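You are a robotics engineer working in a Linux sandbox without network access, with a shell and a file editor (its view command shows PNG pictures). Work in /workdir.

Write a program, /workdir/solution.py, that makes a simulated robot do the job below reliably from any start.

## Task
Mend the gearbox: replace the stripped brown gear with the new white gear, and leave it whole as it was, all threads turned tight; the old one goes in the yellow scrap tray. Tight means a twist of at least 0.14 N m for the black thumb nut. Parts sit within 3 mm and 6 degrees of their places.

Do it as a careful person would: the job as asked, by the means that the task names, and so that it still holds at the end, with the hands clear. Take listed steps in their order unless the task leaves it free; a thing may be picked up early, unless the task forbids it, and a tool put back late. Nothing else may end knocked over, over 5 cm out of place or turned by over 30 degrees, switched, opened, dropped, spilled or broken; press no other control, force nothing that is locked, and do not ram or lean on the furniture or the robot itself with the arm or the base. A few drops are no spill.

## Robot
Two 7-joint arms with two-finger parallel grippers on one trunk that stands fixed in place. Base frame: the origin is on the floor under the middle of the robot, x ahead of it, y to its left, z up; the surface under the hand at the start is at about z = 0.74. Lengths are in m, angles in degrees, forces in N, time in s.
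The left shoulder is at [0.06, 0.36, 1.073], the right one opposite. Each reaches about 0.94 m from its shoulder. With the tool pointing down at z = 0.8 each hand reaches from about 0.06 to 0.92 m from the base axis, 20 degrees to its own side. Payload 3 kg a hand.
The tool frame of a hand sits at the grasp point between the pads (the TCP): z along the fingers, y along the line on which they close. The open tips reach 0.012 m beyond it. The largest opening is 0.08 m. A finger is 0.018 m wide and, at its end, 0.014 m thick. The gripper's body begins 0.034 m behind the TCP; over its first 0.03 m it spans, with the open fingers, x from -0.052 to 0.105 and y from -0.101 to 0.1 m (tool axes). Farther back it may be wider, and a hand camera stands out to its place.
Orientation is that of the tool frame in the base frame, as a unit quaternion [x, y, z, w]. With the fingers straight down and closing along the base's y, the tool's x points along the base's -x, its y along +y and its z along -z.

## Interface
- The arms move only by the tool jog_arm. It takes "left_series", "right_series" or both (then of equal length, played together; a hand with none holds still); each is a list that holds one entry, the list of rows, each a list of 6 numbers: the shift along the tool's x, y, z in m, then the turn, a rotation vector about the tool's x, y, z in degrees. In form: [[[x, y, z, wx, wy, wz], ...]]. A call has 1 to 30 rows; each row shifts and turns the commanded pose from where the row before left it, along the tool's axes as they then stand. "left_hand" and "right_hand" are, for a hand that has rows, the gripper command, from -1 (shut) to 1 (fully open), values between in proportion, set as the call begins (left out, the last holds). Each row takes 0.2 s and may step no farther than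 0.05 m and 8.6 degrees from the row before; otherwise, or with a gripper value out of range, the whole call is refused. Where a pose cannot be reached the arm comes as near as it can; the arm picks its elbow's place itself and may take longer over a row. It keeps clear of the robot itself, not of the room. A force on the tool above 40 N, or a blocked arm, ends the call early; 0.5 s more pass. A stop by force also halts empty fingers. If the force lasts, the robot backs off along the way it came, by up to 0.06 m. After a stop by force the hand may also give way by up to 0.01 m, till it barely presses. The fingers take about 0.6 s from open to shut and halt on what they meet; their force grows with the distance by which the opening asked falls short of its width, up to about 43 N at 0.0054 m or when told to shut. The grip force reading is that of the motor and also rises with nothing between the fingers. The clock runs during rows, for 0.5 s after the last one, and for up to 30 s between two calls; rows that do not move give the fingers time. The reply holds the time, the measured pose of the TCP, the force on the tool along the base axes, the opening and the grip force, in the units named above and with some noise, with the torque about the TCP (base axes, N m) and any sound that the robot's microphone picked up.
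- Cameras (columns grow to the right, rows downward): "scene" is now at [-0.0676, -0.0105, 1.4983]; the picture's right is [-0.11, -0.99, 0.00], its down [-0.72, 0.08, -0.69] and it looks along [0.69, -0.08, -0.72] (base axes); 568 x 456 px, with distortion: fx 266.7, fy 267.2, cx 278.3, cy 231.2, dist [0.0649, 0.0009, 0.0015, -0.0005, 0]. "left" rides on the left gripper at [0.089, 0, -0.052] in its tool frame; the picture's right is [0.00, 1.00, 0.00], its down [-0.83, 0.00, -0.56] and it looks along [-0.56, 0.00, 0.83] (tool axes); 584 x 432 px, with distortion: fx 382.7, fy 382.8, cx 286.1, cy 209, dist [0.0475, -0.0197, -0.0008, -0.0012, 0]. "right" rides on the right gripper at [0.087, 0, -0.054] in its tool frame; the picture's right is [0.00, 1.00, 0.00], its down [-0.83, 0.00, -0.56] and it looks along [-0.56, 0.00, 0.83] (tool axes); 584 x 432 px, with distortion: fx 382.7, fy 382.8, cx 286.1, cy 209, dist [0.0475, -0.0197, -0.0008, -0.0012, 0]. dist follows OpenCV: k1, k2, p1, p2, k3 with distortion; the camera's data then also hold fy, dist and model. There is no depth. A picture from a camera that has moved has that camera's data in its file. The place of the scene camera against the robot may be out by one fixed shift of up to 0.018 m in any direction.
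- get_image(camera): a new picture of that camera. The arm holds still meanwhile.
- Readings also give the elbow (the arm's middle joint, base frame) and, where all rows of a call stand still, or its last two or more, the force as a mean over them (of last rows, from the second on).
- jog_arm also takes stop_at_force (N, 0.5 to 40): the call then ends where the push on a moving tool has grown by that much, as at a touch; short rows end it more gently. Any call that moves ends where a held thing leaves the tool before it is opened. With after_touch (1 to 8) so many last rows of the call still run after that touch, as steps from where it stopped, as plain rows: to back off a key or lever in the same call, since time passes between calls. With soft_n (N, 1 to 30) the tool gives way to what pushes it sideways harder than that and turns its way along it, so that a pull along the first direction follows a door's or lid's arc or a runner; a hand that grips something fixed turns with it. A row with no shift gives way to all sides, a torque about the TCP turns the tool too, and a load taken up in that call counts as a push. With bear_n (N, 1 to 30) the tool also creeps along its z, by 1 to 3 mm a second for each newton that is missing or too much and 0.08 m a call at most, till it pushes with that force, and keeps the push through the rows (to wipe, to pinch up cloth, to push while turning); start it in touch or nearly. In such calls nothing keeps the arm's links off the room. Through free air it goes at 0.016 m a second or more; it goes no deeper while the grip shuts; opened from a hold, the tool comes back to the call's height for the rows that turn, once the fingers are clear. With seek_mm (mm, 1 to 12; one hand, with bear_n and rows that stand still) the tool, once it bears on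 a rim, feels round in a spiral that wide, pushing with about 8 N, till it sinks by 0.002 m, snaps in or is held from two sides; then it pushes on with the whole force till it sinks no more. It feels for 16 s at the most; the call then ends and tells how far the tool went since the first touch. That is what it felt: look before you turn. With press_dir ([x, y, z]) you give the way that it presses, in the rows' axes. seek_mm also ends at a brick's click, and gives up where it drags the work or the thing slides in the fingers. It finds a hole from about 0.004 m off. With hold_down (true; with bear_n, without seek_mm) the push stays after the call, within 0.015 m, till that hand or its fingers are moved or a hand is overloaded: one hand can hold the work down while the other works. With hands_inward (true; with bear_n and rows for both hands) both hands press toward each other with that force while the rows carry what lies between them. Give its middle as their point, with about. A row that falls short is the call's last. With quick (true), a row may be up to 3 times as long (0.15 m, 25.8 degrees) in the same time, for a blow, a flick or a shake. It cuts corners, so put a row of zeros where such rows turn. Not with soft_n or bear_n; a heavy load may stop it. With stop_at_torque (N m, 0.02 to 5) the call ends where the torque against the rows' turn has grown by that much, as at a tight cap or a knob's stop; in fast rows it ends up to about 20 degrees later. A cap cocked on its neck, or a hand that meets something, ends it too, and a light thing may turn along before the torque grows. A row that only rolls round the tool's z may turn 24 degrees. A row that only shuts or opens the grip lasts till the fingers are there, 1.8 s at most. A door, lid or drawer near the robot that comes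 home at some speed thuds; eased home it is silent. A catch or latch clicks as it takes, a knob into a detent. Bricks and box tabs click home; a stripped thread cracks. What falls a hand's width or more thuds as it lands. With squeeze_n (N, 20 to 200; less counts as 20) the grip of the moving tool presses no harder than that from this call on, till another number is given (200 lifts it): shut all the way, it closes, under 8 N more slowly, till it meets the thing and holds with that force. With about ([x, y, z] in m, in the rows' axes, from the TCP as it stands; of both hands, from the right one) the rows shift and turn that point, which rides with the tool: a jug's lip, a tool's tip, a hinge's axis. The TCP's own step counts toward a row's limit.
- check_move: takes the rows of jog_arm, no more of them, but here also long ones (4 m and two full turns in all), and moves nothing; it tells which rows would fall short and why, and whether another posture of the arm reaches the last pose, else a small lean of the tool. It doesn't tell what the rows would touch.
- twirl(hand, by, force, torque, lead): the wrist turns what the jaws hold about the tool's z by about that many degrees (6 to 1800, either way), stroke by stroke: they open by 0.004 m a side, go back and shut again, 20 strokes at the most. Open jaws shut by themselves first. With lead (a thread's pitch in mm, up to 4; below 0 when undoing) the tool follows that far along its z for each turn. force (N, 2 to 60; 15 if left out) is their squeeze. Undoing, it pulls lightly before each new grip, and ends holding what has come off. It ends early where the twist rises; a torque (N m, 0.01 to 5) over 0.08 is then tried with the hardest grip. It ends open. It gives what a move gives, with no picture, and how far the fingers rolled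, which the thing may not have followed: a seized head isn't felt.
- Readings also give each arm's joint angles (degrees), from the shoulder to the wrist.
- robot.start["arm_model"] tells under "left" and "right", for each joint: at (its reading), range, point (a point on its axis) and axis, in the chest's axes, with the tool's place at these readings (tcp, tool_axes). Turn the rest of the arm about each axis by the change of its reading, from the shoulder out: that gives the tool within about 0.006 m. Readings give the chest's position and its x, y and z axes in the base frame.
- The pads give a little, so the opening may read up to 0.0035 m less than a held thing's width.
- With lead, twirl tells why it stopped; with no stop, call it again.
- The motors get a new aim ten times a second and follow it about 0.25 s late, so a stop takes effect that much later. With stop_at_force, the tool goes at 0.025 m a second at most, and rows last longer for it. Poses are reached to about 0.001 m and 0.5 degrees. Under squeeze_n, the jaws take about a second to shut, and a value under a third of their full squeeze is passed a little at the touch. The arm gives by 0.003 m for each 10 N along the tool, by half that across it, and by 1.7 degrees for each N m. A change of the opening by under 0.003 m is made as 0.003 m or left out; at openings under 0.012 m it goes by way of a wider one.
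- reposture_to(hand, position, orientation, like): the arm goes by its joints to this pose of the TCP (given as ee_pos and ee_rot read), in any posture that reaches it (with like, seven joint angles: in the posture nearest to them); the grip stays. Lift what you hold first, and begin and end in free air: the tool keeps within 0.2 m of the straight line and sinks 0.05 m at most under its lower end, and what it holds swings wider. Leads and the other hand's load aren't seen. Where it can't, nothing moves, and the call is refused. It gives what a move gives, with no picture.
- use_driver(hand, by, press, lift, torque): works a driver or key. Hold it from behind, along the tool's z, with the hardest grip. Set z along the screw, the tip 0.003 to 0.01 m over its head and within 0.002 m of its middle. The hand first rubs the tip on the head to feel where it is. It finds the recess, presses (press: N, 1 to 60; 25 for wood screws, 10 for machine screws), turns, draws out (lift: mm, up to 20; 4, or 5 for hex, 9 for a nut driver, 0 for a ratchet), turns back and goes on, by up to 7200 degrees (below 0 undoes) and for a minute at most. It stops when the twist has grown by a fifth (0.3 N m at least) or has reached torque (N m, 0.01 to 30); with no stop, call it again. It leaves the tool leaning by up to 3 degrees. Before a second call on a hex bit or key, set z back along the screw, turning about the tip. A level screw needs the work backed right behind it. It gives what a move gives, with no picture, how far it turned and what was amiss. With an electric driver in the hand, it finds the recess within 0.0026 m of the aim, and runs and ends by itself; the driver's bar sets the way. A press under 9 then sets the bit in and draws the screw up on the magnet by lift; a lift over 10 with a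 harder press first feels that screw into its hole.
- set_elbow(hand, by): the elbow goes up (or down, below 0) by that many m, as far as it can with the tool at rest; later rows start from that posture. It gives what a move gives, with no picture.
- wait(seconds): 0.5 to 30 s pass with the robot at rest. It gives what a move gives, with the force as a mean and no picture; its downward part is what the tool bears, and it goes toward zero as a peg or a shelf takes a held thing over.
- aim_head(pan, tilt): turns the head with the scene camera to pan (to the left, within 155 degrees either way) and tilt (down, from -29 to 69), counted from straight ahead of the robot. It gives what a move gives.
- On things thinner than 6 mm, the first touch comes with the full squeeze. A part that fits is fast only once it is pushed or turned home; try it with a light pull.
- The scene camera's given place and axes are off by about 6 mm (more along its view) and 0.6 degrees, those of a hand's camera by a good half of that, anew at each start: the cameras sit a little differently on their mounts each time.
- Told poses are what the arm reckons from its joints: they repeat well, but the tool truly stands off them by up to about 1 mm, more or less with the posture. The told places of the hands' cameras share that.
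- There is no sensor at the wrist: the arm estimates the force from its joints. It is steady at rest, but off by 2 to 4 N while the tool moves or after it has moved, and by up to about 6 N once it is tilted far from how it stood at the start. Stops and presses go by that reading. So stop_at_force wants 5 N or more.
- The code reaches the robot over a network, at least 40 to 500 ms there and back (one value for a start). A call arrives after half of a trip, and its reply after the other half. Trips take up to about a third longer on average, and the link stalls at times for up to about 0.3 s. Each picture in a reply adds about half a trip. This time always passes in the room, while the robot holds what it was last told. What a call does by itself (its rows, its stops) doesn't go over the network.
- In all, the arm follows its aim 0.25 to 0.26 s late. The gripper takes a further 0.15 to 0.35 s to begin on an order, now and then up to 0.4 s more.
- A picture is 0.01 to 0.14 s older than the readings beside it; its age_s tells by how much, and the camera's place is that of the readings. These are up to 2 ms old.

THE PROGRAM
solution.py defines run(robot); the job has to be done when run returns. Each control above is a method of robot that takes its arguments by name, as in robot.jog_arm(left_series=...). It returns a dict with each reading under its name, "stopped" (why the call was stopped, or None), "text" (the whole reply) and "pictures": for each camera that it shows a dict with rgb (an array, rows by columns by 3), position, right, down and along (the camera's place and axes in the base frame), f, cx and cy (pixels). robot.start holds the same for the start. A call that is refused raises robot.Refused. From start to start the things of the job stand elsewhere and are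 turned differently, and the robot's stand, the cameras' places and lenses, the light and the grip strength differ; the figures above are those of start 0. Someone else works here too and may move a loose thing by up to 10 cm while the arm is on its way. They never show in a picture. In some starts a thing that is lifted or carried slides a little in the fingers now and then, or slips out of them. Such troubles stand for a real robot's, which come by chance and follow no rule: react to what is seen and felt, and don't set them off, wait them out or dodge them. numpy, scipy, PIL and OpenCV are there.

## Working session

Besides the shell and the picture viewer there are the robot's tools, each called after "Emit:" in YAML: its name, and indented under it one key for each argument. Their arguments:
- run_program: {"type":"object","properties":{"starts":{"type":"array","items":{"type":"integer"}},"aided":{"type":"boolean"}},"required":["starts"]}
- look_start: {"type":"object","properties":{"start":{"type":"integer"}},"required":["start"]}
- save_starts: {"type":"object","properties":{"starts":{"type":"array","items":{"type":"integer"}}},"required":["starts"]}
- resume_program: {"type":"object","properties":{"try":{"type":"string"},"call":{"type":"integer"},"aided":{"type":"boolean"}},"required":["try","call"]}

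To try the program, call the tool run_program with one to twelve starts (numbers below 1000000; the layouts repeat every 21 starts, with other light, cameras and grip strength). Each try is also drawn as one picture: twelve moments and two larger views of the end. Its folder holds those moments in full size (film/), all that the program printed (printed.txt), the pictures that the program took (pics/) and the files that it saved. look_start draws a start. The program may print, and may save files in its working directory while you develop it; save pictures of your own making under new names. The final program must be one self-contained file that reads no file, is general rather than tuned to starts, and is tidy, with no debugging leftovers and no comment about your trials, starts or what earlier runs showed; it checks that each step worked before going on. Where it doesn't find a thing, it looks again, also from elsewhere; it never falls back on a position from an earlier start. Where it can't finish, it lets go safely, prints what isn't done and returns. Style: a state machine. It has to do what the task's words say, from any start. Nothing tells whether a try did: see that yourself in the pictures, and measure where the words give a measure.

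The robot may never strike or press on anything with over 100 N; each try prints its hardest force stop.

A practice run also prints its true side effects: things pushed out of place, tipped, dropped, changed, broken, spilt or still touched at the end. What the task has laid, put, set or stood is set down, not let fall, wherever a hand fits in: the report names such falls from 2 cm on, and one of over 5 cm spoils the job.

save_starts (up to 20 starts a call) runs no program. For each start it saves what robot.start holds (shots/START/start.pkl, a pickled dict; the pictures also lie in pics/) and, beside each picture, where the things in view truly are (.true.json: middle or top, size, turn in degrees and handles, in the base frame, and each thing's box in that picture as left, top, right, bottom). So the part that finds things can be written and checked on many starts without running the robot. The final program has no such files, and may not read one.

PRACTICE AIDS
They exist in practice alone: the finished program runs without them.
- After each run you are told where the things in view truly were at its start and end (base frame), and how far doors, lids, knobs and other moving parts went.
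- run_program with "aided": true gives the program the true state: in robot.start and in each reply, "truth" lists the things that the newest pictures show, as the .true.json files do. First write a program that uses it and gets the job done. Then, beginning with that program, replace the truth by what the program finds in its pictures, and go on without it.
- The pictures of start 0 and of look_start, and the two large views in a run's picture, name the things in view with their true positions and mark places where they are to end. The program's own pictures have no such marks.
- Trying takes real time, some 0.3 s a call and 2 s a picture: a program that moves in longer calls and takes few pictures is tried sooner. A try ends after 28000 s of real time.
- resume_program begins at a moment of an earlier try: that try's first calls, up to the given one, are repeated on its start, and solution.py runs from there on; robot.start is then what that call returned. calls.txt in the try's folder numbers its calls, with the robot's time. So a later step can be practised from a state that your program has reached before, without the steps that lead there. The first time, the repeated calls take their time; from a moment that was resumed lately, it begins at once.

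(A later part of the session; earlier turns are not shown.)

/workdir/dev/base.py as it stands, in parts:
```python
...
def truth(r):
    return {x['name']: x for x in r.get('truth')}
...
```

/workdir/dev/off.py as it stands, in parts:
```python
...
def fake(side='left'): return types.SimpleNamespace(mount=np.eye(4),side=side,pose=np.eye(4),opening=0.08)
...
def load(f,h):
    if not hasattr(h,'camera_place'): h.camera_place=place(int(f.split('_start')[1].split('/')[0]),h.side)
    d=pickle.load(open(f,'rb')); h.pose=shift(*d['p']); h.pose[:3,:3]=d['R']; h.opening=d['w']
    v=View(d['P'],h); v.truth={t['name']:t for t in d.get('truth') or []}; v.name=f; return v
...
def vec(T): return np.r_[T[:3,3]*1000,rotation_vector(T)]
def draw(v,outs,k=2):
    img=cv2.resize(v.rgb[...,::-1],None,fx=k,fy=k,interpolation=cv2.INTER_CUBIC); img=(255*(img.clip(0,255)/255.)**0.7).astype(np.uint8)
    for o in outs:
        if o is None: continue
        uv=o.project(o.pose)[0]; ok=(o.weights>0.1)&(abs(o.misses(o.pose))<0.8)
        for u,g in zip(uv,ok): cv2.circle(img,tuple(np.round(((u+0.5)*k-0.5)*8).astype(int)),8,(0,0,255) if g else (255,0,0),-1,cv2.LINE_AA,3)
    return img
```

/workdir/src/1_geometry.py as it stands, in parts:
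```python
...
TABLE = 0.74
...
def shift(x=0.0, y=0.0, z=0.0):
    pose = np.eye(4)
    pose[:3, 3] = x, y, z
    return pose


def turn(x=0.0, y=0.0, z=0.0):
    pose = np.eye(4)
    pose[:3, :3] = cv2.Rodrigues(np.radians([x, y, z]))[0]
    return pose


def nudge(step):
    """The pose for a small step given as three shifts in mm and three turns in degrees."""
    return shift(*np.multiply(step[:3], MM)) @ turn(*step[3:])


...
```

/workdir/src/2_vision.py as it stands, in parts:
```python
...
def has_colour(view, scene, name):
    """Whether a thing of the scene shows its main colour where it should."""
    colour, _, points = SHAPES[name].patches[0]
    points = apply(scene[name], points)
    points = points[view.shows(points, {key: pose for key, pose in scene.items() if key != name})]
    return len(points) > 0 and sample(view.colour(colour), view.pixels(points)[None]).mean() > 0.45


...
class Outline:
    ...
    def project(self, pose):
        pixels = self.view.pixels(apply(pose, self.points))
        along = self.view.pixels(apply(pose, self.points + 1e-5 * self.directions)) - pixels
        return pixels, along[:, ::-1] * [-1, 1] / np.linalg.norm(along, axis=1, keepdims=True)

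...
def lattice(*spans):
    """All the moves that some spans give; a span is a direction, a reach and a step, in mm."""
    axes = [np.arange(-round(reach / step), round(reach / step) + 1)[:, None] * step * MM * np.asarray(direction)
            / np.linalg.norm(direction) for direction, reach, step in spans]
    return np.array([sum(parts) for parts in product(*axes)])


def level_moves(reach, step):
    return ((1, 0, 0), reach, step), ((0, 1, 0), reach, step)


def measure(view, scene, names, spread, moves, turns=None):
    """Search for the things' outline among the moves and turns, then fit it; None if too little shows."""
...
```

View /workdir/tmp/a.png

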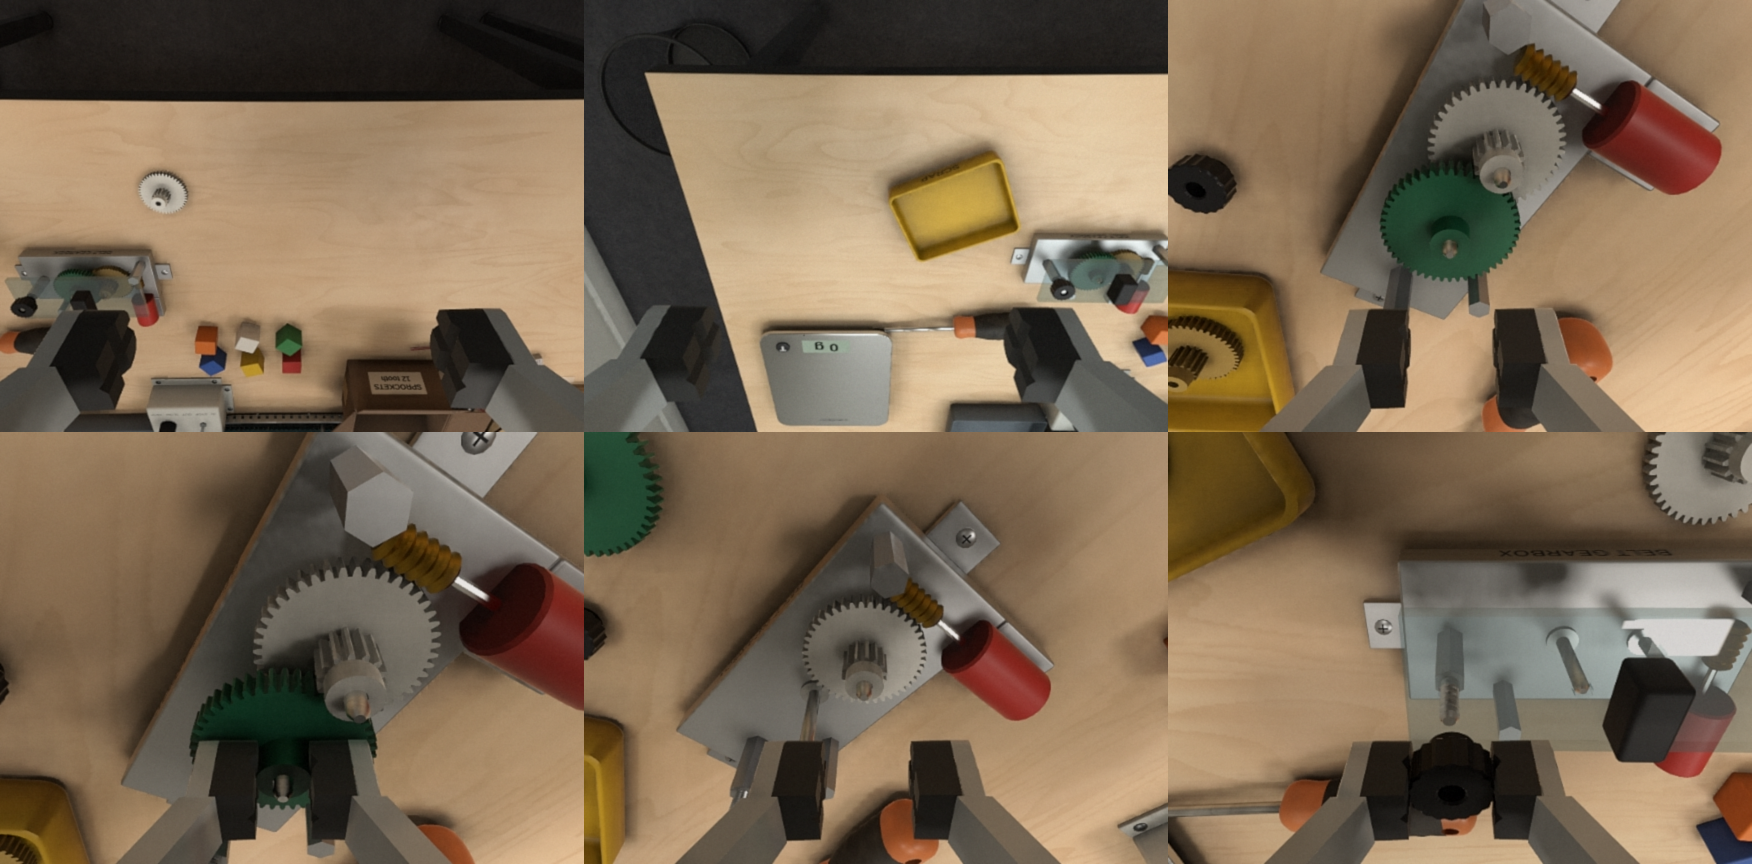

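```bash
cd /workdir/dev && cat > t9.py <<'EOF'
from off import *
KEY={'green gear':'large green gear','white gear':'new white gear','brown gear':'stripped brown gear','cover':'clear gearbox cover','nut':'black thumb nut','tray':'yellow scrap tray'}
def true_pose(n,t):
    yaw=t['yaw']+(90 if n=='cover' else 0)
    p=shift(*t['centre'][:2],t['foot_top_z'][0])@turn(z=yaw)
    return p@shift(y=-0.0074) if n=='cover' else p
h=fake('left'); h.mount=nudge([0.03,6.8,.7,0,.38,.08]); box=shift(0.735,0.021,TABLE); tiles=[]
jobs=[('005','nut_above','nut'),('005','nut_at','nut'),('005','nut_tw0','nut'),('005','nut_tw2','nut'),('007','nut_held','nut'),('007','nut_table','nut'),('009','nut_over','nut'),('009','nut_touch','nut'),('009','nut_on1','nut'),('009','end','nut'),
('007','cover_above','cover'),('007','cover_held','cover'),('007','cover_table','cover'),('009','cover_table2','cover'),('009','cover_over','cover'),('009','cover_on','cover'),
('008','green_above','green gear'),('008','green_held','green gear'),('008','green_table','green gear'),('008','green_over','green gear'),('010','both','green gear'),('010','both','white gear'),('010','white_only','white gear'),
('008','brown_above','brown gear'),('008','brown_held','brown gear'),('008','brown_tray','brown gear'),('008','brown_tray','tray'),('008','brown_held2','tray'),('008','white_over','white gear')]
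for r,tag,n in jobs:
    v=load(f'../runs/{r}_start0/v_{tag}.pkl',h)
    sc={'gearbox':box,**{k:true_pose(k,v.truth[K]) for k,K in KEY.items() if K in v.truth}}
    if n not in sc: print(tag,'no truth'); continue
    p=sc[n]; t0=time.time()
    o=measure(v,sc,[n],[3,3,2,2,2,5],lattice(*level_moves(4,0.5)))
    b=measure(v,sc,['gearbox'],[2,2,1,.3,.3,.5],lattice(*level_moves(3,0.5)),[0])
    if o is None: print(tag,n,None); continue
    print(f'{tag:13s}{n:11s}',len(o.points),round(o.quality,2),vec(o.pose)-vec(p),has_colour(v,{**sc,n:o.pose},n),'box',None if b is None else (len(b.points),round(b.quality,2),vec(b.pose)-vec(box)),round(time.time()-t0,2))
    c=(o.project(o.pose)[0].mean(0)*2).astype(int); im=cv2.copyMakeBorder(draw(v,[o],2),200,200,200,200,0); tiles.append(im[c[1]+50:c[1]+350,c[0]+25:c[0]+375])
tiles+= [tiles[0]*0]*(30-len(tiles))
cv2.imwrite('../tmp/a.png',np.vstack([np.hstack(tiles[i:i+6]) for i in range(0,30,6)]))
EOF
python t9.py
```

```text
nut_above    nut         90 0.61 [-0.24 -0.62  0.75  0.24  0.52 -0.  ] True box (137, np.float64(0.82), array([ 0.32, -0.51,  0.41,  0.09, -0.12, -0.19])) 0.18
nut_at       nut         94 0.56 [-0.84 -0.62  1.33  0.01 -0.08  0.  ] True box (97, np.float64(0.9), array([ 0.47, -0.49,  0.49,  0.34,  0.16, -0.04])) 0.16
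nut_tw0      nut         94 0.56 [-0.94 -0.71  1.34 -0.03 -0.3  -0.  ] True box (97, np.float64(0.9), array([ 0.35, -0.56,  0.48,  0.4 ,  0.17, -0.05])) 0.13
nut_tw2      nut         67 0.55 [-0.88 -0.93  1.99  0.07 -0.81  0.  ] True box (118, np.float64(0.78), array([ 0.49, -0.74,  0.46,  0.38,  0.07, -0.05])) 0.13
nut_held     nut         67 0.6 [-0.6  -0.74  1.22  0.03 -0.37 -0.  ] True box (158, np.float64(0.78), array([ 0.62, -0.54,  0.12,  0.13, -0.07, -0.13])) 0.14
nut_table    nut         84 0.73 [-0.32 -0.13  0.84  0.63 -0.61  0.  ] True box (96, np.float64(0.9), array([ 0.05, -0.56,  0.61, -0.  , -0.12, -0.2 ])) 0.13
nut_over     nut         68 0.62 [-0.74 -0.82  1.34 -0.2  -0.44 -0.  ] True box (164, np.float64(0.79), array([ 0.2 , -0.29,  0.67,  0.19,  0.1 , -0.15])) 0.14
nut_touch    nut         70 0.61 [-1.08 -0.6   1.41  0.06  0.03 -0.  ] True box (138, np.float64(0.8), array([ 0.04, -0.43,  0.73,  0.17,  0.34, -0.08])) 0.14
nut_on1      nut         94 0.63 [ 0.57 -1.01  1.4   1.68  0.63 -0.01] True box (124, np.float64(0.77), array([ 0.66, -1.23,  1.02, -0.08, -0.02, -0.  ])) 0.13
end          nut         90 0.68 [ 0.08 -0.54  0.2   0.42 -0.34  0.01] True box (151, np.float64(0.64), array([ 0.26, -0.74,  0.71, -0.1 ,  0.04, -0.02])) 0.13
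cover_above  cover       213 0.67 [ 0.06 -0.34  0.52  0.18  0.18  0.13] True box (200, np.float64(0.88), array([ 0.09, -0.65,  0.4 ,  0.18,  0.08,  0.07])) 0.17
cover_held   cover       134 0.71 [-0.37 -0.75  0.51 -0.15  0.33  0.15] True box (205, np.float64(0.8), array([-0.07, -0.56,  0.38, -0.01,  0.06, -0.  ])) 0.16
cover_table  cover       202 0.73 [ 0.47 -0.13  0.44 -0.37  0.4  -0.12] True box None 0.14
cover_table2 cover       201 0.71 [ 0.07  0.15  0.41 -0.37  0.45 -0.28] True box None 0.14
cover_over   cover       143 0.64 [-0.33 -0.28  1.3  -0.66 -0.02 -0.48] True box (244, np.float64(0.88), array([-0.05, -0.61,  0.32,  0.05,  0.13,  0.01])) 0.16
cover_on     cover       186 0.68 [-0.33 -0.17  0.45 -0.31  0.18 -0.31] True box (246, np.float64(0.8), array([ 0.1 , -0.63,  0.21,  0.06,  0.13,  0.05])) 0.15
green_above  green gear  243 0.84 [ 0.11 -0.54  0.7   0.15  0.02  0.07] True box (155, np.float64(0.7), array([ 0.17, -0.66,  0.74, -0.09,  0.13,  0.07])) 0.16
green_held   green gear  132 0.85 [-0.09  0.2   1.15 -0.12  0.2  -0.12] True box (151, np.float64(0.71), array([-0.2 , -0.62,  0.59,  0.04,  0.31,  0.01])) 0.15
green_table  green gear  259 0.85 [ 0.18 -0.26  0.73  0.04  0.26  0.44] True box (80, np.float64(0.89), array([-0.58, -0.12,  1.21,  0.08, -0.03,  0.16])) 0.16
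green_over   green gear  129 0.81 [ 0.06 -0.16  1.06  0.32  0.49 -0.38] True box (145, np.float64(0.74), array([ 0.25, -0.5 ,  0.1 ,  0.14,  0.13,  0.05])) 0.15
both         green gear  247 0.78 [ 0.1  -0.77  0.8   0.11  0.08  0.37] True box (169, np.float64(0.79), array([ 0.  , -0.92,  0.86, -0.12,  0.1 ,  0.07])) 0.16
both         white gear  203 0.78 [-0.21 -0.54  0.61  0.17  0.32 -0.32] True box (169, np.float64(0.79), array([ 0.  , -0.92,  0.86, -0.12,  0.1 ,  0.07])) 0.16
white_only   white gear  245 0.84 [-0.23 -0.43  0.43 -0.06  0.   -0.28] True box (194, np.float64(0.79), array([-0.15, -0.67,  0.72, -0.03,  0.09,  0.05])) 0.17
brown_above  brown gear  246 0.66 [ 0.02 -0.85  0.39 -0.01  0.54  0.04] True box (203, np.float64(0.74), array([ 0.04, -0.9 ,  0.68,  0.01,  0.14,  0.04])) 0.16
brown_held   brown gear  137 0.64 [ 0.31 -0.2   0.86  0.59 -0.21 -0.08] True box (158, np.float64(0.8), array([-0.23, -0.7 ,  0.9 , -0.01,  0.33, -0.14])) 0.16
brown_tray   brown gear  258 0.73 [-0.23 -0.72  0.46  0.11  0.15  0.47] True box (35, np.float64(1.0), array([-0.  , -0.4 , -0.08,  0.05, -0.02,  0.07])) 0.16
brown_tray   tray        78 0.86 [-1.59  1.47 -0.62 -0.3  -0.42 -0.19] True box (35, np.float64(1.0), array([-0.  , -0.4 , -0.08,  0.05, -0.02,  0.07])) 0.14
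brown_held2  tray        60 0.85 [ 1.75 -3.64 -0.78 -0.23  0.12 -0.1 ] True box None 0.12
white_over   white gear  133 0.82 [-0.38 -0.12  1.25  0.25 -0.13 -0.4 ] True box (157, np.float64(0.78), array([-0.27, -0.51,  0.89,  0.04,  0.28, -0.07])) 0.15
```

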